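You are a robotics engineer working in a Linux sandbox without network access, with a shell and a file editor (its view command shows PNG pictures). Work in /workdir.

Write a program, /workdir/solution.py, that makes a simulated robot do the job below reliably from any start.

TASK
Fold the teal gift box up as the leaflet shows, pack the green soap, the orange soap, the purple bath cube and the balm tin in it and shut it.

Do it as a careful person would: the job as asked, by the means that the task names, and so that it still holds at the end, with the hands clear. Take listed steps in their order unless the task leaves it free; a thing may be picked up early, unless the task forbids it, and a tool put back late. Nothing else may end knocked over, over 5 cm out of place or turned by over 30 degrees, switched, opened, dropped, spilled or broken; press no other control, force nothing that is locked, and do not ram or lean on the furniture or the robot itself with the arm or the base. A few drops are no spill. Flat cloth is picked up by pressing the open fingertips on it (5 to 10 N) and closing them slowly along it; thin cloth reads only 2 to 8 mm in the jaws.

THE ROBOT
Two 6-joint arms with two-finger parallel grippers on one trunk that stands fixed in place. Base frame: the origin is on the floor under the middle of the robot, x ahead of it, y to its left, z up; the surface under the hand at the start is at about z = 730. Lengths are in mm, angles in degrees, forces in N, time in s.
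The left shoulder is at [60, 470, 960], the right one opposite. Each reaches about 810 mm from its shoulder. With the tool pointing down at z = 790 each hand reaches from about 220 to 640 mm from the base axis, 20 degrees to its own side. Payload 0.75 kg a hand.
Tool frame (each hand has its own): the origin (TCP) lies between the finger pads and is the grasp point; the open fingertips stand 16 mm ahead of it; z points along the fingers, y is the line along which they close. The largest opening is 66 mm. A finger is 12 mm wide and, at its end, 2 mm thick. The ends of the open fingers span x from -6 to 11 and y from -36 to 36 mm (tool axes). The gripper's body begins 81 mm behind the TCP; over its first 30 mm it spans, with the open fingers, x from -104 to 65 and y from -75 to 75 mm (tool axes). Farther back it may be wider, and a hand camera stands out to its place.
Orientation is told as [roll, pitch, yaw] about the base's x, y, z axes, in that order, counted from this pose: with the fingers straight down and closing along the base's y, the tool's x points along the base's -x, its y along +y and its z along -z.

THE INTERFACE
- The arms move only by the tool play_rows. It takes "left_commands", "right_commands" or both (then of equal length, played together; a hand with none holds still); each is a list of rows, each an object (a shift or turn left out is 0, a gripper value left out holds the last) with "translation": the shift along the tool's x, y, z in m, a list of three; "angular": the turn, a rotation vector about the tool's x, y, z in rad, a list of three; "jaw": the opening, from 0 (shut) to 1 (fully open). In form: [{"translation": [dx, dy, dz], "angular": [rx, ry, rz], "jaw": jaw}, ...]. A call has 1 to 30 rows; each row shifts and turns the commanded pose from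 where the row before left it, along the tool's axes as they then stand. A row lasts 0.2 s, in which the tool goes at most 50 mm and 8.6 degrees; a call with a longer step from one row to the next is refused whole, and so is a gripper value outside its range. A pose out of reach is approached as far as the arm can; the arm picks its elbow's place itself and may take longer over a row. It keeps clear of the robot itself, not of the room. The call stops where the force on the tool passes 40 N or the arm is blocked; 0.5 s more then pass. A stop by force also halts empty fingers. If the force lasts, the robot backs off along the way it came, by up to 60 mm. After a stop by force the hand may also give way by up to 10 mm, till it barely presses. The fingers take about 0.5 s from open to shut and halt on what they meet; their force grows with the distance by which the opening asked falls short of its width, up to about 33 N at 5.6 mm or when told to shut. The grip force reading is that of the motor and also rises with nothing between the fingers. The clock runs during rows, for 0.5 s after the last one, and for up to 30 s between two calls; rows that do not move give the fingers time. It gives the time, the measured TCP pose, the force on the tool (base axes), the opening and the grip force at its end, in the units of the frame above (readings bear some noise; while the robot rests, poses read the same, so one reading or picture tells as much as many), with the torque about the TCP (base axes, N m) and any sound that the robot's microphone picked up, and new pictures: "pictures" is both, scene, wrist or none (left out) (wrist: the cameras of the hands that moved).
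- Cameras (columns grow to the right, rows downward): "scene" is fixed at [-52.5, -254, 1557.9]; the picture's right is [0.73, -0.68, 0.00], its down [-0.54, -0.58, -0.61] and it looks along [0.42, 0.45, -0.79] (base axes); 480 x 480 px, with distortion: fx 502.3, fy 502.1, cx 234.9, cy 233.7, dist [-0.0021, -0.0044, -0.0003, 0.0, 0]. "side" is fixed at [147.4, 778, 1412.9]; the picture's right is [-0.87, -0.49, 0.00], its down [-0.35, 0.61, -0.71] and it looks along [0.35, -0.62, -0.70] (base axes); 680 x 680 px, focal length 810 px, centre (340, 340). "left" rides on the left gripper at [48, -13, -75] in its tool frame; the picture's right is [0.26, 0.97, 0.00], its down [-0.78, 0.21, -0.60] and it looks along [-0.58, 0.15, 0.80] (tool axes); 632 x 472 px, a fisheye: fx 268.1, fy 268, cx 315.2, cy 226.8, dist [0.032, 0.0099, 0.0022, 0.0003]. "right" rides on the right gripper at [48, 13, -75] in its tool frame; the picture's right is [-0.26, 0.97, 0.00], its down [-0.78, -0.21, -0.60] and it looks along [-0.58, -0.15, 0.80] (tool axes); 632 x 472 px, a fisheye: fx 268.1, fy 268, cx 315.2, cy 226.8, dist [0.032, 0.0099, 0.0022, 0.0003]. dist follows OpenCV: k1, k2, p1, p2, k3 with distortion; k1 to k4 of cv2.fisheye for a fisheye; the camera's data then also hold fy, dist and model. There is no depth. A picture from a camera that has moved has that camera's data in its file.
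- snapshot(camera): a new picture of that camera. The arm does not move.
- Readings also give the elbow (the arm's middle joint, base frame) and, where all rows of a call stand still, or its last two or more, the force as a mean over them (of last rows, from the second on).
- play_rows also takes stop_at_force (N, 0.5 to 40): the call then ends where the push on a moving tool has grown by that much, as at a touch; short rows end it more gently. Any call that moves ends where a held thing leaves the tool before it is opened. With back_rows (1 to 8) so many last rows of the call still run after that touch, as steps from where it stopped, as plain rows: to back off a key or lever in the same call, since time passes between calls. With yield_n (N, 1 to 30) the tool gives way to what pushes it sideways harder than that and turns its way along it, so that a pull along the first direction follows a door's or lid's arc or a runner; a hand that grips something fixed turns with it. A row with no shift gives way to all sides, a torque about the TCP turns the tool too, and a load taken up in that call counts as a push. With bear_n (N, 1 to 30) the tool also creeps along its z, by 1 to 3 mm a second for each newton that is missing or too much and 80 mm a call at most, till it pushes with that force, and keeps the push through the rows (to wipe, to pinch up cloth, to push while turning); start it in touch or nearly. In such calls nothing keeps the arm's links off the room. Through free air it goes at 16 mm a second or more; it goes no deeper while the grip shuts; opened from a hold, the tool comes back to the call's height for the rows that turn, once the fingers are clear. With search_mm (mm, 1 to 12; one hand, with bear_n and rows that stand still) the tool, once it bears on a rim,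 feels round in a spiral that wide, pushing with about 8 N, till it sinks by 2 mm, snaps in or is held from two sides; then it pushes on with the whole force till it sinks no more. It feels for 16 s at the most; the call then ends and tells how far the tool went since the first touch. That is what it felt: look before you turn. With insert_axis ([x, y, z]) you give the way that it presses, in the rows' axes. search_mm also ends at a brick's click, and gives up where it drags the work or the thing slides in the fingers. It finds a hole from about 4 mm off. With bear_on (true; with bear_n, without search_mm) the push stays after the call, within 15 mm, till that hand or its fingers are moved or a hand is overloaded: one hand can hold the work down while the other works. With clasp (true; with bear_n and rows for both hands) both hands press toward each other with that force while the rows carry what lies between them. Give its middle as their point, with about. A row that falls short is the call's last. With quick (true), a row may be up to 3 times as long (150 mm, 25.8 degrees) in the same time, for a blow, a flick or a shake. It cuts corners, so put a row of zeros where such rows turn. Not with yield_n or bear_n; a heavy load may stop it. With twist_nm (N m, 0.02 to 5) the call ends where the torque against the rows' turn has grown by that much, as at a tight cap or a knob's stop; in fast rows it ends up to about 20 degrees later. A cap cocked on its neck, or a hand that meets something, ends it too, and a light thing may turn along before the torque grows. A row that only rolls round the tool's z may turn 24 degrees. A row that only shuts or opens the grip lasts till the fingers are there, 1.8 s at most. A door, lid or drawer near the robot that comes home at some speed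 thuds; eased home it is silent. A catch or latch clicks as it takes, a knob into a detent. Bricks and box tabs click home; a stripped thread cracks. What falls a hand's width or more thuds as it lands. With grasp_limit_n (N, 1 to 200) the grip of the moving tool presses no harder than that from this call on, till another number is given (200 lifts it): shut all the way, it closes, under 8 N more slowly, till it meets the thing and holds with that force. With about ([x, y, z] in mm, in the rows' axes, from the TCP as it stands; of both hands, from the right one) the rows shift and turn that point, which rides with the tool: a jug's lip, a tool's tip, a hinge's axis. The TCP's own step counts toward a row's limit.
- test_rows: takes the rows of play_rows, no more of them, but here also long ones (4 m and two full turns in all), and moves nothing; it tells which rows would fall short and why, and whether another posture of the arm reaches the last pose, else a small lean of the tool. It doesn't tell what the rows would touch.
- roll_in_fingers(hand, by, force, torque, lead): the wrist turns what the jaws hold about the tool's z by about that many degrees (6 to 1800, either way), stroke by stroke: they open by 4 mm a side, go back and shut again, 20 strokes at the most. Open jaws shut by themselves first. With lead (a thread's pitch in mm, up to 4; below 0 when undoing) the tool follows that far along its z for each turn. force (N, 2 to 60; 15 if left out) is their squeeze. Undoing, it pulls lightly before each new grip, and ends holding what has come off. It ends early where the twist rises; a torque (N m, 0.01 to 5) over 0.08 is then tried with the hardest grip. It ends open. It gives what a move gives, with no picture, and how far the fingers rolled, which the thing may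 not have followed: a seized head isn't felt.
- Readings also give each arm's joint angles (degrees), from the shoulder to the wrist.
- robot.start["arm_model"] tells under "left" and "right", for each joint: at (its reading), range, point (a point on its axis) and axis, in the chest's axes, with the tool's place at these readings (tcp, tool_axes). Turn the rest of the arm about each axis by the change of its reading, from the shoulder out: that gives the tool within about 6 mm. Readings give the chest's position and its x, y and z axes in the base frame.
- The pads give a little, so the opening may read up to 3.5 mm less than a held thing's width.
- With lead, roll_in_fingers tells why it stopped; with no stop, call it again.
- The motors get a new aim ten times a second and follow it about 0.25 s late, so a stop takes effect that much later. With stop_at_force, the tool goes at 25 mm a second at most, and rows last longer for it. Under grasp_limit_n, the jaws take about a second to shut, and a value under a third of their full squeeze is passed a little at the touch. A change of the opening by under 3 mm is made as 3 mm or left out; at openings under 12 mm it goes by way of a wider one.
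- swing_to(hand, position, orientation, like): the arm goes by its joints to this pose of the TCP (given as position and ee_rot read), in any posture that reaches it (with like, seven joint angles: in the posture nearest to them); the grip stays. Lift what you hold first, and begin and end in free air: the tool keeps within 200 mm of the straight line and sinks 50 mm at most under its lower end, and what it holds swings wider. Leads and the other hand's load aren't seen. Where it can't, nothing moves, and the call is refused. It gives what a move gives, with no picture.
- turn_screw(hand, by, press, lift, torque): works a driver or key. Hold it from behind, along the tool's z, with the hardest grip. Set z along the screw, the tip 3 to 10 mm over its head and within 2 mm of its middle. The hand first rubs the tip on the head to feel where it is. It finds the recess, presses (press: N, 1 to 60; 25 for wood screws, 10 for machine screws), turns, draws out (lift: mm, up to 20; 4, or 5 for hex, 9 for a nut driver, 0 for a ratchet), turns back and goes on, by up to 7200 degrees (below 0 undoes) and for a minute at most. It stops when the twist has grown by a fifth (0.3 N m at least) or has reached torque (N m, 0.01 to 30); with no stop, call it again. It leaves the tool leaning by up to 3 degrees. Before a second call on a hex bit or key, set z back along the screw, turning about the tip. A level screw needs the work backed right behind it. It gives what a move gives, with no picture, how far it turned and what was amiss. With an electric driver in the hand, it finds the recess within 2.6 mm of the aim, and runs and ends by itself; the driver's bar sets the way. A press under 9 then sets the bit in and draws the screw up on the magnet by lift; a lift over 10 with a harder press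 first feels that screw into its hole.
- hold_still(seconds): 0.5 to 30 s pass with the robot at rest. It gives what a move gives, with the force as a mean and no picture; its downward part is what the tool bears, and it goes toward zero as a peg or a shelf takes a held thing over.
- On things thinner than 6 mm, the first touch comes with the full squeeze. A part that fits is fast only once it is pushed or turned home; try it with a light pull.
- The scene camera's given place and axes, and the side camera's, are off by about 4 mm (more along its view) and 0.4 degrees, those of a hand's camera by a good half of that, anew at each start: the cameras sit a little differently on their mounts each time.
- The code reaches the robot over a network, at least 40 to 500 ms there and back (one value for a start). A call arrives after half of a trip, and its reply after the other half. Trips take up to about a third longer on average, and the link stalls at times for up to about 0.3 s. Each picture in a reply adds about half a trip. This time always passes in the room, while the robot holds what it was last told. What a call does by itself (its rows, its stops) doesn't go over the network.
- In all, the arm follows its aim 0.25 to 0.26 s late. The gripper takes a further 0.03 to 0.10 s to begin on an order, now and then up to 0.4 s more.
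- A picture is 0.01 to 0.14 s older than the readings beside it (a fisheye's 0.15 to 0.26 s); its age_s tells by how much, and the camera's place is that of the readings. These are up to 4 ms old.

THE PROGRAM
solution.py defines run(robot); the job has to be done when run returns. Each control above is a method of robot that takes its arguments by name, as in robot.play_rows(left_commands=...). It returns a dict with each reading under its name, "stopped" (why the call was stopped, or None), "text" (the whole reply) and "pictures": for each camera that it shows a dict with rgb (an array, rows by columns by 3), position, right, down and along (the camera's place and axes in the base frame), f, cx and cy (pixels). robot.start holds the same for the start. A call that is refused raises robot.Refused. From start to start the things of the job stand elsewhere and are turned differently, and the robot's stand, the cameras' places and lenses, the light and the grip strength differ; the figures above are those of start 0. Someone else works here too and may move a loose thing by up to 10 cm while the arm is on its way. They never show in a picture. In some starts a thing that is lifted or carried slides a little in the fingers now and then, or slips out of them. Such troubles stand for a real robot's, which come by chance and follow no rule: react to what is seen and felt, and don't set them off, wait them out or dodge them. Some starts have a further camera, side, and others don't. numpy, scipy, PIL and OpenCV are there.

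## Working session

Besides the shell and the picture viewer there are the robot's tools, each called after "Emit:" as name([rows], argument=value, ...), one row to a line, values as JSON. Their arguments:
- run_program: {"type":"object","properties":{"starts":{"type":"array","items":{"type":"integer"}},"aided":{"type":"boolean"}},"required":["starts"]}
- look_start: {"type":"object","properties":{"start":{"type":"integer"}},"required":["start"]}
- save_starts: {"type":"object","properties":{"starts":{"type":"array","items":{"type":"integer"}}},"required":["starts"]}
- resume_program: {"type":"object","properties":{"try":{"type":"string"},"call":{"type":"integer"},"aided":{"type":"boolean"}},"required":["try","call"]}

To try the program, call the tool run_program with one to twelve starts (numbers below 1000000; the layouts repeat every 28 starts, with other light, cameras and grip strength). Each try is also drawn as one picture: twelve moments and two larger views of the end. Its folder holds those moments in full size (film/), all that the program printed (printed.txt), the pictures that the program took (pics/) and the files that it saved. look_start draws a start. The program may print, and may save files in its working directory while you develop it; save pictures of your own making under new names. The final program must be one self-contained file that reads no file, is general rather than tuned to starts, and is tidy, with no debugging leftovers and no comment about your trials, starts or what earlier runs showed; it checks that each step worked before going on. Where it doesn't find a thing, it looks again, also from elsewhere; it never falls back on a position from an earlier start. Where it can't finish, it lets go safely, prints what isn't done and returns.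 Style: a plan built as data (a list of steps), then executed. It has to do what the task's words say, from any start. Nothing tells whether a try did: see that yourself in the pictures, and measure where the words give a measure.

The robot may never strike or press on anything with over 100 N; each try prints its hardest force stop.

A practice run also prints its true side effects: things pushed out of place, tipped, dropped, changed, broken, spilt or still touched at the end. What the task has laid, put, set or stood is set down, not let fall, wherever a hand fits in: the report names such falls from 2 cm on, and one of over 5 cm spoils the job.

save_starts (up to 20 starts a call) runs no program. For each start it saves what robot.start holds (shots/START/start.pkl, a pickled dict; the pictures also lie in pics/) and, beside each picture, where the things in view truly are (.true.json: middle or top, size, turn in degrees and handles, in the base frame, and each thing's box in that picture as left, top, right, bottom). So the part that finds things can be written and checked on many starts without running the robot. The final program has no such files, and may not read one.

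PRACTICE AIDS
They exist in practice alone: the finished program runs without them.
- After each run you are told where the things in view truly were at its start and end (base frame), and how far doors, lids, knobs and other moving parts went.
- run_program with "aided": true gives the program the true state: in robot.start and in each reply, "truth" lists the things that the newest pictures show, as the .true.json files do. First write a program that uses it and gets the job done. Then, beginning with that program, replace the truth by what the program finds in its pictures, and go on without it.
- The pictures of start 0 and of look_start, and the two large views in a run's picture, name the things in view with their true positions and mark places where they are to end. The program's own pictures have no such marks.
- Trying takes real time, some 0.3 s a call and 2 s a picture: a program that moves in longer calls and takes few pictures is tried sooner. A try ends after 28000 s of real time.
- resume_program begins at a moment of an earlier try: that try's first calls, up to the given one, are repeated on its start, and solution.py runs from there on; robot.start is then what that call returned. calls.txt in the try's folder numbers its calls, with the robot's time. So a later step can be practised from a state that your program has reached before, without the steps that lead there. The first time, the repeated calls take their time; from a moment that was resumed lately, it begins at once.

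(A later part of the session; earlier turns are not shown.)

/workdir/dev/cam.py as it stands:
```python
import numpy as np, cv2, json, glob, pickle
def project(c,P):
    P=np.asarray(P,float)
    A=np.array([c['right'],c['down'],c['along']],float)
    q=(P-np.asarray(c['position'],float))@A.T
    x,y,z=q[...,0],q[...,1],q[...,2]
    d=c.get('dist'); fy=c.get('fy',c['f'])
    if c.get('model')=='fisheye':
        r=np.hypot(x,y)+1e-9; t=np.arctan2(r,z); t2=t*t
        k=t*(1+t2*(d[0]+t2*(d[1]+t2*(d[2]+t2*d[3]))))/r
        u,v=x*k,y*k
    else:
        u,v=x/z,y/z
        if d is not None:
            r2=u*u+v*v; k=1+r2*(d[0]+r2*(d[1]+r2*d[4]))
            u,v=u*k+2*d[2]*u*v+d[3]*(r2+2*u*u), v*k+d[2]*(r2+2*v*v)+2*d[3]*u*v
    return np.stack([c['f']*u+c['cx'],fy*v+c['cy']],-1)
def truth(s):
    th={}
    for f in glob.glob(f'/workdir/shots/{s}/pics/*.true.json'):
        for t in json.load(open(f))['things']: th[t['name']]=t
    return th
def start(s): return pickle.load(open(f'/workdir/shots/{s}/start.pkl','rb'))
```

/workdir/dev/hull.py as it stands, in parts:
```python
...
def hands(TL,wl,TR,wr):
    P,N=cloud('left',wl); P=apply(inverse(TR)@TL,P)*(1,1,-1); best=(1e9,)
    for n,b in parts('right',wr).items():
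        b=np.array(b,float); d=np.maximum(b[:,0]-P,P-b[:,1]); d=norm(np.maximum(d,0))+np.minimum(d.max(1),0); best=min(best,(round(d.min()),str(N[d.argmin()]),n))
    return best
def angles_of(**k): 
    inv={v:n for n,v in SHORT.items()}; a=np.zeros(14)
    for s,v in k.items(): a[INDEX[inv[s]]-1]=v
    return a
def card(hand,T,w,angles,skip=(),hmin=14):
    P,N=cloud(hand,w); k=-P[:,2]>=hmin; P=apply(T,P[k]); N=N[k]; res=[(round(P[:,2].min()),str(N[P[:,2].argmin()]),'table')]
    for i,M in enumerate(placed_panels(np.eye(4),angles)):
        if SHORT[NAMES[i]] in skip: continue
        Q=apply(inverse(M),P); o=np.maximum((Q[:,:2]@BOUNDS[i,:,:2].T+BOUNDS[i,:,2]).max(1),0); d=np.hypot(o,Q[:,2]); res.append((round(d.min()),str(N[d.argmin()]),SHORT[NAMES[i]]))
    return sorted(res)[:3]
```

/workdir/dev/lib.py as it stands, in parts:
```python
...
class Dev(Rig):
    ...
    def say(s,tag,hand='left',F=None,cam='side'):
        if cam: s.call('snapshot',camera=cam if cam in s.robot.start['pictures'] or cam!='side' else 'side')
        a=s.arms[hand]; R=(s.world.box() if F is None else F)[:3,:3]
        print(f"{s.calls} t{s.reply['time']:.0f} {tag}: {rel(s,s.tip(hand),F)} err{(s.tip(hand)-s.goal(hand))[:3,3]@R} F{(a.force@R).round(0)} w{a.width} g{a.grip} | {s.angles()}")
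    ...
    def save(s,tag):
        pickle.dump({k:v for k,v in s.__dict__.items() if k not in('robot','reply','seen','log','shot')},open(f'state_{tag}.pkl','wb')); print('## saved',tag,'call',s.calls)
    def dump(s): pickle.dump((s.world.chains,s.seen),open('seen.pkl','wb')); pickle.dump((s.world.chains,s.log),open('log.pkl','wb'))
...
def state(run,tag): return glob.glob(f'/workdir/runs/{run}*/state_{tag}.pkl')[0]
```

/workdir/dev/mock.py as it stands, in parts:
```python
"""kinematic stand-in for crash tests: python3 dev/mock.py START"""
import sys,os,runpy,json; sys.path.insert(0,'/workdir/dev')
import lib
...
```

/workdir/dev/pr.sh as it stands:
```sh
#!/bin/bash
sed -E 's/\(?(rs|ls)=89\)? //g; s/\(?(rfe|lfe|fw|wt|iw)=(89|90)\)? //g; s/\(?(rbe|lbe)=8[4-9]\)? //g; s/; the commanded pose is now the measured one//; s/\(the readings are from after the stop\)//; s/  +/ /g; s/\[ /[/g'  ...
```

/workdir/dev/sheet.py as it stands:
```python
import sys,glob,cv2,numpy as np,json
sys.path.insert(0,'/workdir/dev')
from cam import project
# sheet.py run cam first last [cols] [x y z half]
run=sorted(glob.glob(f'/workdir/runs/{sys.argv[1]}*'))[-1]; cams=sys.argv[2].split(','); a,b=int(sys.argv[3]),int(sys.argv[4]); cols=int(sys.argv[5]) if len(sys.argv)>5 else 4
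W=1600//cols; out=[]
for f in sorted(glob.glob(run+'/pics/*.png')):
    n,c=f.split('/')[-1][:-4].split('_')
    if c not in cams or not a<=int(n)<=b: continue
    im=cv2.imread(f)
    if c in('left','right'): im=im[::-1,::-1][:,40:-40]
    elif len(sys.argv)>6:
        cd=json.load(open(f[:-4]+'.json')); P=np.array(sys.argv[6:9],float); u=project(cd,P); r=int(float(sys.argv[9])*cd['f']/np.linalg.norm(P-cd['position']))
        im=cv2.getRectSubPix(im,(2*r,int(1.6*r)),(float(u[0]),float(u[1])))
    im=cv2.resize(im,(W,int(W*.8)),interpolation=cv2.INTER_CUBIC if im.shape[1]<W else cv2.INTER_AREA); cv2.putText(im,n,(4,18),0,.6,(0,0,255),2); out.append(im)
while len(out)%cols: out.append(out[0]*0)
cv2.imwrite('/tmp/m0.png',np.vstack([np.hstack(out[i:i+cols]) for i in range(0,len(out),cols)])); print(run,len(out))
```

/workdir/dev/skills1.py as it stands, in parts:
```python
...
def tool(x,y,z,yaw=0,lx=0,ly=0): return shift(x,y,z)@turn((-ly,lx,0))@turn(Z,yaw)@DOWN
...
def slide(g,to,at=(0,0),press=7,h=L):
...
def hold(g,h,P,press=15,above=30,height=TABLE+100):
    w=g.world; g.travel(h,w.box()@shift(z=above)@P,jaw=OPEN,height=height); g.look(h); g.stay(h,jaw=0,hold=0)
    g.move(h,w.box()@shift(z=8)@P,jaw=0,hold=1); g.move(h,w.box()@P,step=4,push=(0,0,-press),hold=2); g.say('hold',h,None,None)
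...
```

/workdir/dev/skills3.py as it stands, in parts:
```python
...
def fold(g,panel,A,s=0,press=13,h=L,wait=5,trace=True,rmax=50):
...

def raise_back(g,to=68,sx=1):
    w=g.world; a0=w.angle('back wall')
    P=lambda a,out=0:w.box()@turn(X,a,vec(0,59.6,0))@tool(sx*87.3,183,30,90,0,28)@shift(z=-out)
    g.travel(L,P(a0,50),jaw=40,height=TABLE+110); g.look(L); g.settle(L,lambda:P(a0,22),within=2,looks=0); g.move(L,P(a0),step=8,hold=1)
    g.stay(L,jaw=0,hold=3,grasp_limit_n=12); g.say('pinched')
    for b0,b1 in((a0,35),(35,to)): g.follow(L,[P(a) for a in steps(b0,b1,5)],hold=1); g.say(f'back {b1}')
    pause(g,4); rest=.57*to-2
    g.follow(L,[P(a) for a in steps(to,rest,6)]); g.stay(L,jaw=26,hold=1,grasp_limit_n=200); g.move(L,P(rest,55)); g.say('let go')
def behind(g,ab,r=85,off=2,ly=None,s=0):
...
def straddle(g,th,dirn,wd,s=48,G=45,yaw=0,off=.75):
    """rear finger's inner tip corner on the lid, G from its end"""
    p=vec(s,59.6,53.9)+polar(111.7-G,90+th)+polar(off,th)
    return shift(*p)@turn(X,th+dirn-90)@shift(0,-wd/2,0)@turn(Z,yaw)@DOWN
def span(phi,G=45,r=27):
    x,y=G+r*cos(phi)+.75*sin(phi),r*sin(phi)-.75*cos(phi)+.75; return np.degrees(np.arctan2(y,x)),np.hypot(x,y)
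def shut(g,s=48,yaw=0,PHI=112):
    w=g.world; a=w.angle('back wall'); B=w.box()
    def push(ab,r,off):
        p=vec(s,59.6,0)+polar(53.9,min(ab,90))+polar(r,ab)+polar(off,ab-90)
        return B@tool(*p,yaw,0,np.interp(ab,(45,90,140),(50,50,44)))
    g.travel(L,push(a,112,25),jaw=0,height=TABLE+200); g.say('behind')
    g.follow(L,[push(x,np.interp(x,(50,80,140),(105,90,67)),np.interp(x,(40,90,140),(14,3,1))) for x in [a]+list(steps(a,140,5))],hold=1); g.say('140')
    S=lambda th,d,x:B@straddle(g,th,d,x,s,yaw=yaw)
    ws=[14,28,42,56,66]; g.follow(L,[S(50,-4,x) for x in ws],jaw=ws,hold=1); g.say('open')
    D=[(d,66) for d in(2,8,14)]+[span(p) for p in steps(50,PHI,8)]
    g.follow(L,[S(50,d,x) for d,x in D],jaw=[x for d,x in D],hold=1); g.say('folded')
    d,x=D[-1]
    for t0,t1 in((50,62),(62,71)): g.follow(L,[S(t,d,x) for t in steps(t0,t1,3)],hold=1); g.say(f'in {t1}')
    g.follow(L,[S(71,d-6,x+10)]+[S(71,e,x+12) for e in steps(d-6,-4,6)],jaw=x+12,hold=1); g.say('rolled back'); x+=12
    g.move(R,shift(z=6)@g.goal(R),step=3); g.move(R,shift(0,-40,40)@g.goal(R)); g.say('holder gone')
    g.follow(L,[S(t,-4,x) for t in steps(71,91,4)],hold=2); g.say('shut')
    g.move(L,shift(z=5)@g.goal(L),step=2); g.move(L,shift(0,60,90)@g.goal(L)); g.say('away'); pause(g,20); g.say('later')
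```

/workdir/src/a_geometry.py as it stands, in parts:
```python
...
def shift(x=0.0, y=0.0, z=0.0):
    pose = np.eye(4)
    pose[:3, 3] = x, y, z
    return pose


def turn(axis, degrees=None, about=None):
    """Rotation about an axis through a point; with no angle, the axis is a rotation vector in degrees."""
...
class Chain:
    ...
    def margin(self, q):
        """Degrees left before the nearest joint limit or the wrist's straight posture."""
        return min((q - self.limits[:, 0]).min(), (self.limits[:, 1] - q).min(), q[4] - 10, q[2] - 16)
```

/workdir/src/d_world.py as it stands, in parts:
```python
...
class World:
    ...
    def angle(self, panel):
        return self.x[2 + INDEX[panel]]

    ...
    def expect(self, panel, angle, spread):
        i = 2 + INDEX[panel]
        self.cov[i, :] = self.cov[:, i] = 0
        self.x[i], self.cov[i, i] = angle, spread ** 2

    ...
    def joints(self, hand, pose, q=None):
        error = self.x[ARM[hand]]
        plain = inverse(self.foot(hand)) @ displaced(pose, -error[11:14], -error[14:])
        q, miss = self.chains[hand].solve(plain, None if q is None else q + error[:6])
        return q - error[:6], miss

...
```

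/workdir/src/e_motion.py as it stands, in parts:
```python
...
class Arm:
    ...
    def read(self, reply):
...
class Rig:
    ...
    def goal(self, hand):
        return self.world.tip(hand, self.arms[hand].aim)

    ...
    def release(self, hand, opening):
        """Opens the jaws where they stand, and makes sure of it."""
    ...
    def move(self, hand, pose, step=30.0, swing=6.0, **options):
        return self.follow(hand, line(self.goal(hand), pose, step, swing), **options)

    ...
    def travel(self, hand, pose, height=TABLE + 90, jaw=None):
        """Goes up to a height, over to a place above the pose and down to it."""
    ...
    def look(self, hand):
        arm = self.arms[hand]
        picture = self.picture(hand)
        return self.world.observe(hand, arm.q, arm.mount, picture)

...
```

```bash
cd /workdir; dev/pr.sh 039 | grep -v saved | head -42 | cut -c1-200; grep saved runs/039*/printed.txt | tr '\n' ' '
```

```text
resumed 463
472 t744 squeezed: [0.5 20. 2.2] [-1.5 12.9 -0.3] err[0.5 -0.9 2.2] F[-0. -1. 21.] w56.2 g7.7 | llw=1 box 401 185 731 y0 t0
474 t748 rolled 46 D10 want w53: [0.2 7.1 19.4] [46.2 8.1 9.7] err[1.1 -1.3 -0.1] F[-1. 8. 12.] w43.3 g6.8 | rlw=48 llw=1 box 396 182 731 y1 t0
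479 t752 released: [-1.6 17.8 84.9] [23.7 12.5 4.8] err[-1.7 2.4 5.1] F[-1. -1. -6.] w65.9 g0.1 | rlw=23 llw=1 box 394 182 731 y1 t0
!! 487 stopped in row 12 (left hand): the held thing left the tool {}
489 t768 rolled 46 D16 want w50: [1.3 -0.6 18.8] [45.7 7.9 9.6] err[1.3 -2.1 -0.7] F[0. 5. 16.] w46.6 g0.0 | rlw=38 llw=1 box 389 178 731 y3 t0
494 t772 released: [0.3 8.2 80.7] [23.6 12.1 4.7] err[0.3 -0.8 1. ] F[-1. -1. -6.] w65.9 g0.1 | rlw=38 llw=1 box 379 179 731 y2 t0
501 t782 rolled 36.0 D23 want w44: [2.1 -7.7 14.2] [35.9 9.4 8.3] err[2.3 -2.8 -0.3] F[1. 2. 16.] w40.0 g0.0 | rlw=96 llw=1 box 380 179 731 y2 t0
503 t785 closed want a149 w14: [1.6 -14.1 8.8] [37.4 9.6 8.2] err[1.6 3.1 3.8] F[-0. 9. 16.] w5.2 g19.2 | rlw=139 llw=1 box 380 179 731 y2 t0
509 t795 released: [0.4 4.3 77.6] [18.6 12.6 3.9] err[0.4 0.7 0.7] F[-1. -2. -6.] w65.9 g0.1 | rlw=79 llw=1 box 372 176 731 y3 t0
519 t809 rolled 36.0 D30 want w42: [-0.4 -13.8 14.2] [36.3 10. 8. ] err[-0.4 -0.9 0.1] F[-0. -3. 22.] w39.6 g0.0 | rlw=103 llw=1 box 373 176 731 y3 t0
521 t812 closed want a157 w15: [-0.6 -21.3 6.8] [37.1 10.1 8.3] err[-0.6 2.6 1.6] F[-1. 6. 15.] w10.7 g16.7 | rlw=152 llw=1 box 374 176 731 y3 t0
527 t821 released: [-1.3 -1.8 77.8] [18.5 12.8 4. ] err[-1.3 1.7 0.7] F[-1. -0. -5.] w65.9 g0.1 | rlw=90 llw=1 box 367 174 731 y4 t0
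!! 530 None {'left hand out of reach, approached as far as the arm can': "row 1 (row 1: the arm would meet the robot's body; short by 3.0 mm and 0.0 degrees)"}
!! 532 None {'left hand out of reach, approached as far as the arm can': "row 1 (row 1: the arm would meet the robot's body; short by 10.0 mm and 0.0 degrees)"}
!! 533 None {'left hand out of reach, approached as far as the arm can': "row 1 (row 1: the arm would meet the robot's body; short by 10.0 mm and 0.0 degrees)"}
!! 534 None {'left hand out of reach, approached as far as the arm can': "row 1 (row 1: the arm would meet the robot's body; short by 10.0 mm and 0.0 degrees)"}
!! 535 None {'left hand out of reach, approached as far as the arm can': "row 1 (row 1: the arm would meet the robot's body; short by 7.0 mm and 1.0 degrees)"}
536 t831 squeezed: [-0.6 23.2 20.5] [1.9 0.1 180. ] err[-0.9 -0.7 0.1] F[-1. -0. 2.] w52.9 g0.1 | rlw=90 llw=1 box 367 174 731 y4 t0
!! 537 None {'left hand out of reach, approached as far as the arm can': "row 1 (row 1: the arm would meet the robot's body; short by 26.0 mm and 1.0 degrees)"}
538 t833 rolled 48 D10 want w53: [-0.2 23.7 20.4] [1.7 0.3 -179.8] err[0. 0. 0.] F[2. 3. 2.] w47.0 g0.1 | rlw=90 llw=1 box 367 174 731 y4 t0
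543 t837 released: [-0.5 15. 79.3] [-23.9 0.1 179.7] err[-0.6 -0.2 -0.8] F[-3. -7. -4.] w65.9 g0.0 | rlw=90 llw=1 box 367 174 731 y4 t0
!! 546 None {'left hand out of reach, approached as far as the arm can': "row 1 (row 1: the arm would meet the robot's body; short by 4.0 mm and 0.0 degrees)"}
!! 548 None {'left hand out of reach, approached as far as the arm can': "row 1 (row 1: the arm would meet the robot's body; short by 10.0 mm and 0.0 degrees)"}
!! 549 None {'left hand out of reach, approached as far as the arm can': "row 1 (row 1: the arm would meet the robot's body; short by 10.0 mm and 0.0 degrees)"}
!! 550 None {'left hand out of reach, approached as far as the arm can': "row 1 (row 1: the arm would meet the robot's body; short by 9.0 mm and 0.0 degrees)"}
!! 551 None {'left hand out of reach, approached as far as the arm can': "row 1 (row 1: the arm would meet the robot's body; short by 6.0 mm and 1.0 degrees)"}
552 t847 squeezed: [-1.2 24.6 19.5] [1.2 0.2 -179.9] err[-0.1 0.5 -0.4] F[2. 0. 4.] w53.3 g0.0 | rlw=90 llw=1 box 367 174 731 y4 t0
!! 553 None {'left hand out of reach, approached as far as the arm can': "row 1 (row 1: the arm would meet the robot's body; short by 25.0 mm and 1.0 degrees)"}
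554 t848 rolled 48 D10 want w53: [-1.1 25.7 19.3] [1.1 0.3 -180. ] err[0. 0. 0.] F[-0. -0. 1.] w44.8 g0.1 | rlw=90 llw=1 box 367 174 731 y4 t0
559 t853 released: [-0.5 16.1 80. ] [-24.3 0.4 -179.9] err[-0.6 0.9 -0.1] F[-3. -8. -3.] w65.9 g0.0 | rlw=90 llw=1 box 367 174 731 y4 t0
!! 562 None {'left hand out of reach, approached as far as the arm can': "row 1 (row 1: the arm would meet the robot's body; short by 3.0 mm and 0.0 degrees)"}
!! 564 None {'left hand out of reach, approached as far as the arm can': "row 1 (row 1: the arm would meet the robot's body; short by 10.0 mm and 0.0 degrees)"}
!! 565 None {'left hand out of reach, approached as far as the arm can': "row 1 (row 1: the arm would meet the robot's body; short by 10.0 mm and 1.0 degrees)"}
!! 566 None {'left hand out of reach, approached as far as the arm can': "row 1 (row 1: the arm would meet the robot's body; short by 10.0 mm and 1.0 degrees)"}
!! 567 None {'left hand out of reach, approached as far as the arm can': "row 1 (row 1: the arm would meet the robot's body; short by 6.0 mm and 0.0 degrees)"}
568 t862 squeezed: [-2.3 25.2 19.3] [1.1 -0. -179.4] err[-2.5 1.6 -0.2] F[-0. -3. 3.] w52.9 g0.1 | rlw=90 llw=1 box 367 174 731 y4 t0
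!! 569 None {'left hand out of reach, approached as far as the arm can': "row 1 (row 1: the arm would meet the robot's body; short by 24.0 mm and 1.0 degrees)"}
570 t864 rolled 48 D10 want w53: [-2.6 26.1 19.1] [1.2 -0. -179.6] err[0. 0. 0.] F[-1. -1. 0.] w44.0 g0.1 | rlw=90 llw=1 box 367 174 731 y4 t0
575 t868 released: [0.5 16.5 80.1] [-23.8 0.8 -179.7] err[0.4 1.3 -0.1] F[-3. -6. -4.] w65.9 g0.0 | rlw=90 llw=1 box 367 174 731 y4 t0
!! 578 None {'left hand out of reach, approached as far as the arm can': "row 2 (row 2: the arm would meet the robot's body; short by 7.0 mm and 0.0 degrees)"}
!! 580 None {'left hand out of reach, approached as far as the arm can': "row 1 (row 1: the arm would meet the robot's body; short by 10.0 mm and 1.0 degrees)"}
## saved c479 call 479 ## saved c494 call 494 ## saved c509 call 509 ## saved c527 call 527 ## saved c543 call 543 ## saved c559 call 559 ## saved c575 call 575 ## saved c591 call 591 ## saved c608 call 608 ## saved c621 call 621 ## saved c634 call 634 ## saved l call 641 ## saved m call 667 
```

```bash
cd /workdir; dev/pr.sh 039 | grep -v "saved\|out of reach" | sed -n '29,52p' | cut -c1-200
```

```text
608 t906 released: [6.9 13.4 87.2] [23.7 -1.6 -0.3] err[6.9 -1.7 7. ] F[7. -6. -3.] w65.9 g0.0 | flap=25 rlw=90 llw=1 box 368 176 731 y4 t0
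616 t918 rolled 48 D17 want w48: [-1.4 -3.2 17.8] [47.4 0.1 -0. ] err[-1.6 -1.8 -0.7] F[-8. 6. 22.] w42.2 g0.0 | flap=94 rlw=90 llw=1 box 368 176 731 y4 t0
621 t922 released: [1.6 7. 80.9] [24.2 -0.3 -0.7] err[1.6 -0.8 0.5] F[8. -6. -5.] w65.5 g0.0 | flap=48 rlw=90 llw=1 box 369 172 731 y3 t0
629 t934 rolled 36 D28 want w40: [-2.5 -11.8 12.2] [35.8 -0.2 -0.1] err[-2.5 0.4 -0.3] F[-10. 9. 24.] w35.5 g0.1 | flap=106 rlw=90 llw=1 box 369 172 731 y3 t0
634 t938 released: [0.4 -2.3 77.4] [18.2 -0.5 -0.2] err[0.4 -0.3 0.2] F[7. -4. -6.] w65.9 g0.1 | flap=54 rlw=90 llw=1 box 372 162 731 y2 t0
slide (340, 205) [345.4 200.9 -0. ] (flap=54) (rlw=90) (llw=1) box 342 207 731 y0 t0
647 t963 hold: [-70.2 -54.5 56.1] [-47. -1.7 -178.2] err[-0.3 1.4 1.5] F[-1. -4. 13.] w0.0 g17.6 | flap=54 rlw=90 (llw=1) box 342 207 731 y0 t0
656 t977 pinched: [86.7 183.6 30. ] [0.1 28. 90.4] err[-0.6 0.7 -0.3] F[-2. 2. 9.] w1.5 g13.1 | flap=54 rlw=87 (llw=1) box 342 206 731 y0 t0
658 t980 back 35: [86.7 145.7 95.2] [-0.2 -7.5 90.8] err[-0.4 2.6 -0.3] F[-11. 5. -1.] w1.5 g12.7 | lid=2 flap=54 rlw=89 (llw=1) box 343 206 732 y0 t1
660 t982 back 68: [88.9 80.4 126.6] [-1. -40.4 91.4] err[1.6 2.4 1. ] F[-10. 10. 0.] w1.5 g12.6 | lid=4 flap=54 rlw=88 (llw=1) box 344 205 732 y-1 t1
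665 t991 let go: [88.6 134.6 151.7] [-0.5 -9.1 90.8] err[1.3 2.4 -0.6] F[-1. 2. -7.] w26.3 g0.0 | flap=54 rlw=88 (llw=1) box 343 206 731 y-1 t0
bw 25.22127176754123
669 t1000 behind: [58.7 219. 47.7] [-50.7 -0. -0.4] err[-0.8 -0.8 -0.2] F[-7. -1. 6.] w0.0 g20.3 | bw=1 lid=-1 flap=98 rlw=88 (llw=1) box 343 206 731 y-1 t0
671 t1006 140: [55.5 7.9 97.7] [-44. 0.1 -0. ] err[-2.5 -1. -0. ] F[-7. 3. 3.] w0.0 g19.9 | bw=8 (lid=-1) (flap=98) rlw=88 (llw=1) box 344 205 731 y-1 t0
673 t1008 open: [55.4 -14.7 118.5] [-43.7 0.2 0.1] err[-2.6 0. -1.8] F[-2. 0. -6.] w65.9 g0.0 | bw=8 (lid=-1) (flap=98) rlw=88 (llw=1) box 344 205 731 y-1 t0
675 t1011 folded: [56. -11.8 97.3] [-3.3 -0. 0.2] err[-2. 1.2 -1.5] F[-9. 8. 1.] w43.7 g0.0 | bw=8 (lid=-1) (flap=98) rlw=88 (llw=1) box 344 205 731 y-1 t0
677 t1013 in 62: [56.1 -19. 81.3] [8.5 -0. 0.2] err[-1.9 1.7 -1.4] F[-10. 9. 1.] w43.7 g0.1 | bw=8 (lid=-1) (flap=98) rlw=88 (llw=1) box 344 205 731 y-1 t0
679 t1014 in 71: [55.4 -23. 68.8] [17.9 -0.3 0.1] err[-2.6 1.3 -1. ] F[-10. 10. 2.] w43.7 g0.0 | bw=8 (lid=-1) (flap=98) rlw=88 (llw=1) box 344 205 731 y-1 t0
681 t1017 rolled back: [57.5 -28.6 85.9] [-22.8 0. -0. ] err[-0.5 0.4 -1.3] F[10. -6. -4.] w55.9 g0.0 | bw=8 (lid=-1) (flap=98) rlw=88 (llw=1) box 344 205 731 y-1 t0
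Traceback (most recent call last):
```

```bash
cd /workdir; cat > /tmp/t.py <<'E'
import sys; sys.path.insert(0,'/workdir/dev')
from skills3 import *
d=pickle.load(open(state('035','l'),'rb')); w=d['world']
def ik(h,T):
    q,m=w.joints(h,T); return f"{q.round(0)} miss{m:.0f} mar{w.chains[h].margin(q):.0f}"
B=shift(340,205,TABLE+.75)
for hyaw in(180,195,210):
    H=tool(-70,-56,54.5,hyaw,3,-47); P=turn(X,90,vec(0,59.6,0))@tool(87.3,183,30,90,0,52)
    print(hyaw,ik(R,B@H),ik(R,shift(0,-40,46)@B@H),'| raise',hands(P,2,H,0),ik(L,B@P))
    dd,x=span(112); print('  ',hands(straddle(None,71,dd,x,58),x,H,0))
for ly in(45,52,60): print(card(L,tool(87.3,183,30,90,0,ly),2,angles_of(flap=60,rlw=90,llw=90),skip=('rlw',)))
E
python3 /tmp/t.py
python3 - <<'E'
s=open('/workdir/dev/skills3.py').read()
s=s.replace("def raise_back(g,to=68,sx=1):","def raise_back(g,to=89,sx=1):").replace("tool(sx*87.3,183,30,90,0,28)","tool(sx*87.3,183,30,90,0,42+a/9)")
s=s.replace("g.travel(L,push(a,112,25),jaw=0,height=TABLE+200); g.say('behind')","g.travel(L,shift(0,35,0)@push(a,105,25),jaw=0,height=TABLE+220); g.move(L,push(a,105,25)); g.say('behind')")
s=s.replace("g.move(L,P(rest,55)); g.say('let go')","g.release(L,26); g.move(L,P(rest,55)); g.say('let go')")
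open('/workdir/dev/skills3.py','w').write(s)
E
cat > solution.py <<'E'
import sys; sys.path.insert(0,'/workdir/dev')
from skills3 import *
def run(robot):
    g=Dev(robot,state('039','c527')); w=g.world
    try:
        slide(g,(410,185),press=9)
        for p,A,r,goal in(('left lid wing',159,48,86.5),('lid flap',110,48,45)):
            for k in range(4):
                fold(g,p,A,rmax=r if w.angle(p)<35 else 36)
                if w.angle(p)>goal: break
        slide(g,(340,205),press=9); g.save('l')
        g.move(L,shift(0,120,0)@g.goal(L))
        hold(g,R,tool(-70,-56,54.5,195,3,-47),press=10)
        raise_back(g); w.expect('back wall',45,6); w.expect('lid',1,1); g.move(L,shift(-60,0,30)@g.goal(L),jaw=OPEN); g.look(L); a=w.angle('back wall'); print('bw',a); g.save('m')
        shut(g,s=58)
    finally: g.dump()
E
python3 dev/mock.py 19 runs/039_start19/state_c527.pkl 2>&1 | tail -2 | cut -c1-130
```

```text
180 [  66.   50.   76.   64.   21. -169.] miss0 mar6 [  64.   39.   88.   66.   23. -173.] miss0 mar2 | raise (51, 'rail', 'rail') [ 46.  42.  72. -30.  95. 139.] miss0 mar28
   (31, 'stalk', 'rail')
195 [ 66.  50.  76.  65.  21. 175.] miss0 mar-0 [ 64.  39.  88.  66.  23. 172.] miss0 mar3 | raise (69, 'rail', 'rail') [ 46.  42.  72. -30.  95. 139.] miss0 mar28
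   (31, 'stalk', 'stalk')
210 [ 66.  50.  77.  65.  21. 160.] miss0 mar11 [ 63.  39.  88.  67.  23. 157.] miss0 mar13 | raise (67, 'rail', 'stalk') [ 46.  42.  72. -30.  95. 139.] miss0 mar28
   (18, 'stalk', 'stalk')
[(14, 'f1_50', 'flap'), (20, 'block', 'table'), (32, 'f1_14', 'lid')]
[(0, 'block', 'table'), (7, 'f1_50', 'flap'), (30, 'f1_14', 'lid')]
[(-22, 'block', 'table'), (1, 'f1_50', 'flap'), (27, 'f1_14', 'lid')]
    raise Failed(f"a pose is out of the {hand} arm's reach")
lib.Failed: a pose is out of the right arm's reach
```

```bash
cd /workdir; sed -i 's/54.5,195,3/54.5,167,3/' solution.py; python3 dev/mock.py 19 runs/039_start19/state_c527.pkl 2>&1 | tail -2 | cut -c1-130; sed -i 's/(180,195,210)/(167,)/' /tmp/t.py; python3 /tmp/t.py | head -2
```

```text
694 t192 away: [ 62.1  24.6 153.9] [-3.3 -0.4  0. ] err[ 0.3 -0.2  4. ] F[0. 0. 0.] w56.10655582461795 g0.0 | (rs=89) (ls=89) (rfe
696 t192 later: [ 62.1  24.6 153.9] [-3.3 -0.4  0. ] err[ 0.3 -0.2  4. ] F[0. 0. 0.] w56.10655582461795 g0.0 | (rs=89) (ls=89) (rf
167 [  66.   50.   76.   64.   21. -156.] miss0 mar11 [  64.   39.   88.   66.   23. -159.] miss0 mar13 | raise (42, 'rail', 'rail') [ 46.  42.  72. -30.  95. 139.] miss0 mar28
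   (14, 'stalk', 'rail')
```

Emit:
resume_program(try="039_start19", call=527, aided=true)

```text
start 19: the program ran to its end; ended at 1056 s after 148 calls; force stops 0; side effects: gift box roll is still touched; picture: runs/040_start19/film.png
truly, at the start (base frame, mm): teal gift box middle [380.0, 225.0, 731.0], turned -8.0 degrees; green soap middle [463.0, -88.0, 747.0], turned -146.0 degrees; teal gift box inside top [380.0, 226.0, 732.0], turned -8.0 degrees; orange soap middle [346.0, -58.0, 747.0], turned -153.0 degrees; purple bath cube middle [388.0, -131.0, 747.0], turned -144.0 degrees; balm tin middle [421.0, -15.0, 747.0], turned -150.0 degrees; teal gift box front wall middle [368.0, 139.0, 731.0], turned to -0.0 degrees (shut 90.0, open 0.0); teal gift box wall top middle [364.0, 110.0, 731.0], turned to -0.0 degrees (shut 90.0, open 0.0); teal gift box inner wall middle [360.0, 81.0, 731.0], turned to 0.0 degrees (shut 90.0, open 0.0); teal gift box right front ear middle [485.0, 123.0, 731.0], turned to -0.0 degrees (shut 90.0, open 0.0); teal gift box right side middle [497.0, 209.0, 731.0], turned to -0.0 degrees (shut 90.0, open 0.0); teal gift box left front ear middle [251.0, 155.0, 731.0], turned to -0.0 degrees (shut 90.0, open 0.0); teal gift box left side middle [263.0, 241.0, 731.0], turned to -0.0 degrees (shut 90.0, open 0.0); teal gift box back wall middle [392.0, 311.0, 731.0], turned to -0.0 degrees (shut 90.0, open 0.0); bamboo soap board middle [404.0, -73.0, 734.0], turned -150.0 degrees; teal gift box right back ear middle [508.0, 294.0, 731.0], turned to 0.0 degrees (shut 90.0, open 0.0)
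truly, at the end (base frame, mm): teal gift box middle [340.0, 143.0, 754.0], turned -5.0 degrees; green soap middle [463.0, -88.0, 747.0], turned -146.0 degrees; teal gift box inside top [340.0, 144.0, 754.0], turned -5.0 degrees; orange soap middle [346.0, -58.0, 747.0], turned -153.0 degrees; purple bath cube middle [388.0, -131.0, 747.0], turned -144.0 degrees; balm tin middle [421.0, -15.0, 747.0], turned -150.0 degrees; teal gift box wall top middle [339.0, 105.0, 823.0], turned to 89.7 degrees (shut 90.0, open 0.0); teal gift box front wall middle [337.0, 94.0, 798.0], turned to 89.5 degrees (shut 90.0, open 0.0); teal gift box left side middle [251.0, 159.0, 784.0], turned to 89.7 degrees (shut 90.0, open 0.0); teal gift box inner wall middle [338.0, 99.0, 797.0], turned to 89.7 degrees (shut 90.0, open 0.0); teal gift box left lid wing middle [255.0, 163.0, 786.0], turned to 89.3 degrees (shut 90.0, open 0.0); teal gift box lid flap middle [338.0, 102.0, 793.0], turned to 84.4 degrees (shut 90.0, open 0.0); teal gift box lid middle [344.0, 164.0, 800.0], turned to 95.2 degrees (shut 90.0, open 0.0); teal gift box left back ear middle [284.0, 211.0, 764.0], turned to 89.5 degrees (shut 90.0, open 0.0); teal gift box right front ear middle [399.0, 91.0, 794.0], turned to 89.6 degrees (shut 90.0, open 0.0); teal gift box right back ear middle [408.0, 200.0, 758.0], turned to 89.5 degrees (shut 90.0, open 0.0)
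truly, parts that move: teal gift box front wall turns from 90 (shut) to 0 (open) degrees: -0 at the start, -0 to 90.5 on the way, 89.5 at the end; teal gift box wall top turns from 90 (shut) to 0 (open) degrees: -0 at the start, -0 to 91 on the way, 89.7 at the end; teal gift box inner wall turns from 90 (shut) to 0 (open) degrees: 0 at the start, 0 to 89.7 on the way, 89.7 at the end; teal gift box right front ear turns from 90 (shut) to 0 (open) degrees: -0 at the start, -0 to 90.1 on the way, 89.6 at the end; teal gift box right side turns from 90 (shut) to 0 (open) degrees: -0 at the start, -0 to 89.7 on the way, 89.7 at the end; teal gift box left front ear turns from 90 (shut) to 0 (open) degrees: -0 at the start, -0 to 90.1 on the way, 89.7 at the end; teal gift box left side turns from 90 (shut) to 0 (open) degrees: -0 at the start, -0 to 89.7 on the way, 89.7 at the end; teal gift box back wall turns from 90 (shut) to 0 (open) degrees: -0 at the start, -0.1 to 39.8 on the way, 39.8 at the end
ind: [ 57.1 196.5  82.2] [-50.8   0.1  -0.2] err[-0.9 -1.2 -0.3] F[11.  3. -6.] w0.0 g20.3 | (rs=89) ls=89 rfe=90 (lfe=90) (rbe=90) lbe=87 fw=90 wt=90 iw=89 bw=40 flap=47 rlw=90 (llw=90) box 344 207 731 y-5 t0
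655 t1016 140: [ 57.    9.7 100.6] [-44.2  -0.   -0.3] err[-1.   0.8  2.9] F[-8.  4.  4.] w0.0 g19.9 | rs=89 ls=89 (rfe=90) (lfe=90) rbe=90 (lbe=87) fw=90 wt=90 iw=89 (bw=40) lid=48 flap=47 rlw=90 llw=90 box 344 207 731 y-5 t0
657 t1018 open: [ 56.6 -12.7 119.5] [-43.7   0.2  -0.1] err[-1.4  2.1 -0.7] F[-1.  3. -5.] w65.9 g0.1 | rs=89 ls=89 rfe=90 (lfe=90) (rbe=90) (lbe=87) fw=90 wt=90 iw=89 (bw=40) lid=50 flap=47 rlw=90 llw=90 box 344 207 731 y-5 t0
659 t1021 folded: [ 56.2 -13.5 101.7] [-4.2 -0.1 -0.2] err[-1.8 -0.4  2.9] F[-8.  6.  2.] w44.4 g1.0 | rs=89 ls=89 rfe=90 (lfe=90) (rbe=90) (lbe=87) fw=90 wt=91 iw=89 (bw=40) lid=59 flap=94 rlw=90 llw=90 box 344 207 731 y-5 t0
661 t1023 in 62: [ 56.1 -22.   86.2] [ 7.9 -0.6  0.1] err[-1.9 -1.2  3.4] F[-9.  7.  2.] w44.4 g0.8 | rs=89 ls=89 rfe=90 (lfe=90) (rbe=90) (lbe=87) fw=90 wt=91 iw=89 (bw=40) lid=68 flap=96 rlw=90 llw=90 box 344 207 731 y-5 t0
663 t1025 in 71: [ 56.7 -25.3  72.3] [17.1 -0.2 -0. ] err[-1.3 -1.   2.5] F[-10.   7.   2.] w44.4 g0.6 | rs=89 ls=89 rfe=90 (lfe=90) (rbe=90) (lbe=87) fw=90 wt=91 iw=89 (bw=40) lid=75 flap=99 rlw=89 llw=89 box 344 207 731 y-5 t0
665 t1027 rolled back: [ 56.9 -28.2  85.6] [-22.7   0.3  -0.2] err[-1.1  0.9 -1.7] F[10. -5. -3.] w56.2 g0.1 | rs=89 ls=89 rfe=90 (lfe=90) (rbe=90) (lbe=87) fw=90 wt=91 iw=89 (bw=40) lid=77 flap=97 rlw=89 llw=89 box 344 207 731 y-5 t0
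668 t1029 holder gone: [ 57.  -28.4  86.5] [-22.9   0.2   0. ] err[-1.   0.6 -0.8] F[ 8. -5. -3.] w56.2 g0.1 | rs=89 ls=89 (rfe=90) (lfe=90) rbe=89 (lbe=87) fw=90 wt=90 iw=89 (bw=40) lid=78 flap=96 rlw=89 llw=89 box 339 147 751 y-5 t16
670 t1032 shut: [ 57.9 -36.7  63.1] [-3.5 -0.6 -0.2] err[-0.1 -1.5  8.1] F[-10.   6.   9.] w56.2 g0.1 | rs=90 ls=90 rfe=90 (lfe=90) rbe=90 (lbe=87) fw=90 wt=90 iw=90 (bw=40) lid=95 (flap=96) rlw=89 llw=89 box 337 153 751 y-7 t11
673 t1034 away: [ 51.6  25.6 148.1] [-2.6  0.1  0. ] err[-1.5  0.9 -1.9] F[ 9. -6. -2.] w56.2 g0.0 | (rs=90) ls=90 rfe=90 (lfe=90) rbe=90 lbe=90 fw=90 wt=90 iw=90 (bw=40) lid=95 flap=84 (rlw=89) llw=89 box 342 142 751 y-5 t18
675 t1055 later: [ 50.2  28.1 150.9] [-2.5  0.2  0. ] err[-2.9  3.4  0.9] F[ 4. -2. -1.] w56.2 g0.0 | (rs=90) ls=90 rfe=90 (lfe=90) rbe=90 lbe=90 fw=90 wt=90 iw=90 (bw=40) lid=95 flap=84 (rlw=89) llw=89 box 340 143 754 y-5 t18
```

```bash
cd /workdir; dev/pr.sh 040 | grep -v "saved" | head -26 | cut -c1-190; ls runs/040*/pics | grep side | tail -12 | tr '\n' ' '; python3 dev/sheet.py 040 side 725 760 4 344 190 800 170
```

```text
resumed 527
slide (410, 185) [411.1 173.9 4.8] (rlw=90) (llw=1) box 408 180 731 y5 t0
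slide (410, 185) [408.3 182.5 4.4] (rlw=90) (llw=1) box 406 189 731 y5 t0
550 t856 squeezed: [2.9 23.2 -0.5] [-1.3 -0.4 0.5] err[2.9 2.3 -0.5] F[7. 6. 12.] w54.0 g1.3 | rlw=90 llw=1 box 406 189 731 y5 t0
552 t860 rolled 48 D10 want w53: [-1.3 6.5 17.4] [46.9 0.5 -0.5] err[-1.6 -1.4 -3.4] F[2. 12. 12.] w41.4 g0.0 | rlw=90 llw=13 box 411 184 731 y3 t0
557 t864 released: [-2.9 10.6 85.2] [23.3 1. -0.1] err[-2.9 -4.5 4.6] F[-2. -8. -3.] w65.9 g0.0 | rlw=90 llw=13 box 413 184 731 y3 t0
564 t875 rolled 48 D14 want w53: [2.4 7.8 21.1] [48.2 -0.2 -0.2] err[2.3 3.8 0.3] F[8. 16. 26.] w50.0 g6.0 | rlw=90 llw=66 box 412 183 731 y3 t0
!! 565 stopped in row 2 (left hand): the held thing left the tool {}
570 t880 released: [0. 10.3 82. ] [24. 0.1 0.2] err[0. -0.9 1.4] F[-3. -9. -3.] w65.9 g0.0 | rlw=90 llw=30 box 425 179 731 y2 t0
580 t895 rolled 48.0 D19 want w44: [0.6 -3.6 16.2] [48.1 0.7 -0.3] err[0.7 0.7 -1.3] F[6. 17. 21.] w37.7 g0.1 | rlw=90 llw=99 box 426 177 731 y1 t0
582 t898 closed want a154 w10: [-0.6 -14.7 4.6] [48.7 0.8 -0.5] err[-0.6 1.1 0. ] F[4. 14. 23.] w5.9 g23.4 | rlw=90 llw=153 box 426 176 731 y1 t0
588 t908 released: [-3.3 2.6 82.5] [24. 0.6 -0.3] err[-3.3 -3.3 1.9] F[-2. -10. -3.] w65.9 g0.0 | rlw=90 llw=90 box 439 175 731 y2 t0
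595 t919 squeezed: [-2.8 19. 0.3] [-1.8 0.2 -0.2] err[-2.8 -1.7 0.3] F[-1. 0. 21.] w55.9 g8.1 | rlw=90 llw=90 box 439 175 731 y2 t0
597 t923 rolled 48 D10 want w53: [-2.7 9.3 20.6] [47.2 0. 0.4] err[-2.1 1.5 0.5] F[-12. 8. 28.] w50.0 g6.5 | flap=58 rlw=90 llw=90 box 439 176 731 y2 t0
!! 598 stopped in row 2 (left hand): the held thing left the tool {}
603 t928 released: [0.5 11.8 80.6] [23.7 -0.3 -0.1] err[0.5 -3.3 0.3] F[10. -5. -4.] w65.5 g0.0 | flap=26 rlw=90 llw=90 box 443 166 731 y2 t0
!! 612 stopped in row 13 (left hand): the held thing left the tool {}
614 t945 rolled 48 D18 want w47: [-0.6 -0.3 17.5] [47.4 0.5 0.5] err[-0.5 1.5 -0.7] F[-11. 9. 21.] w41.4 g0.1 | flap=91 rlw=90 llw=90 box 444 166 731 y2 t0
619 t949 released: [3.5 8.3 82.1] [23.8 -0.5 0. ] err[3.4 1. 1.7] F[9. -5. -3.] w65.9 g0.1 | flap=48 rlw=90 llw=90 box 446 160 731 y2 t0
slide (340, 205) [346.5 200.7 -4.3] (flap=48) (rlw=90) (llw=90) box 344 206 731 y-4 t0
632 t975 hold: [-69.7 -54.1 57.5] [-46. -11.3 172.8] err[0.3 1.8 3. ] F[-1. -4. 15.] w0.0 g20.1 | (flap=48) (rlw=90) llw=90 box 344 206 731 y-4 t0
638 t985 pinched: [85.6 180.5 29.5] [0.2 42.4 90. ] err[-1.7 -2.4 -0.7] F[-1. 3. 7.] w1.5 g13.5 | flap=47 rlw=88 (llw=90) box 344 206 731 y-4 t0
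640 t988 back 35: [84.3 144.2 93.1] [0.6 11.1 90.1] err[-2.9 1.1 -2.6] F[-2. 1. -8.] w1.1 g13.4 | lid=-2 flap=47 rlw=90 (llw=90) box 344 207 731 y-4 t0
642 t991 back 89: [86.6 35.7 124.2] [-0.1 -37.5 90.4] err[-0.7 4. 0.2] F[-9. 11. 0.] w1.1 g13.4 | rbe=90 lid=-5 flap=47 rlw=88 (llw=90) box 345 206 731 y-5 t0
648 t1001 let go: [85.4 118.8 166.3] [0. -1. 89.9] err[-1.9 1.6 -1.3] F[-2. 2. -6.] w26.3 g0.0 | (rbe=90) flap=47 rlw=90 (llw=90) box 344 207 731 y-5 t0
bw 39.79711836642993
736_side.json 736_side.png 738_side.json 738_side.png 741_side.json 741_side.png 743_side.json 743_side.png 746_side.json 746_side.png 749_side.json 749_side.png /workdir/runs/040_start19 12
```

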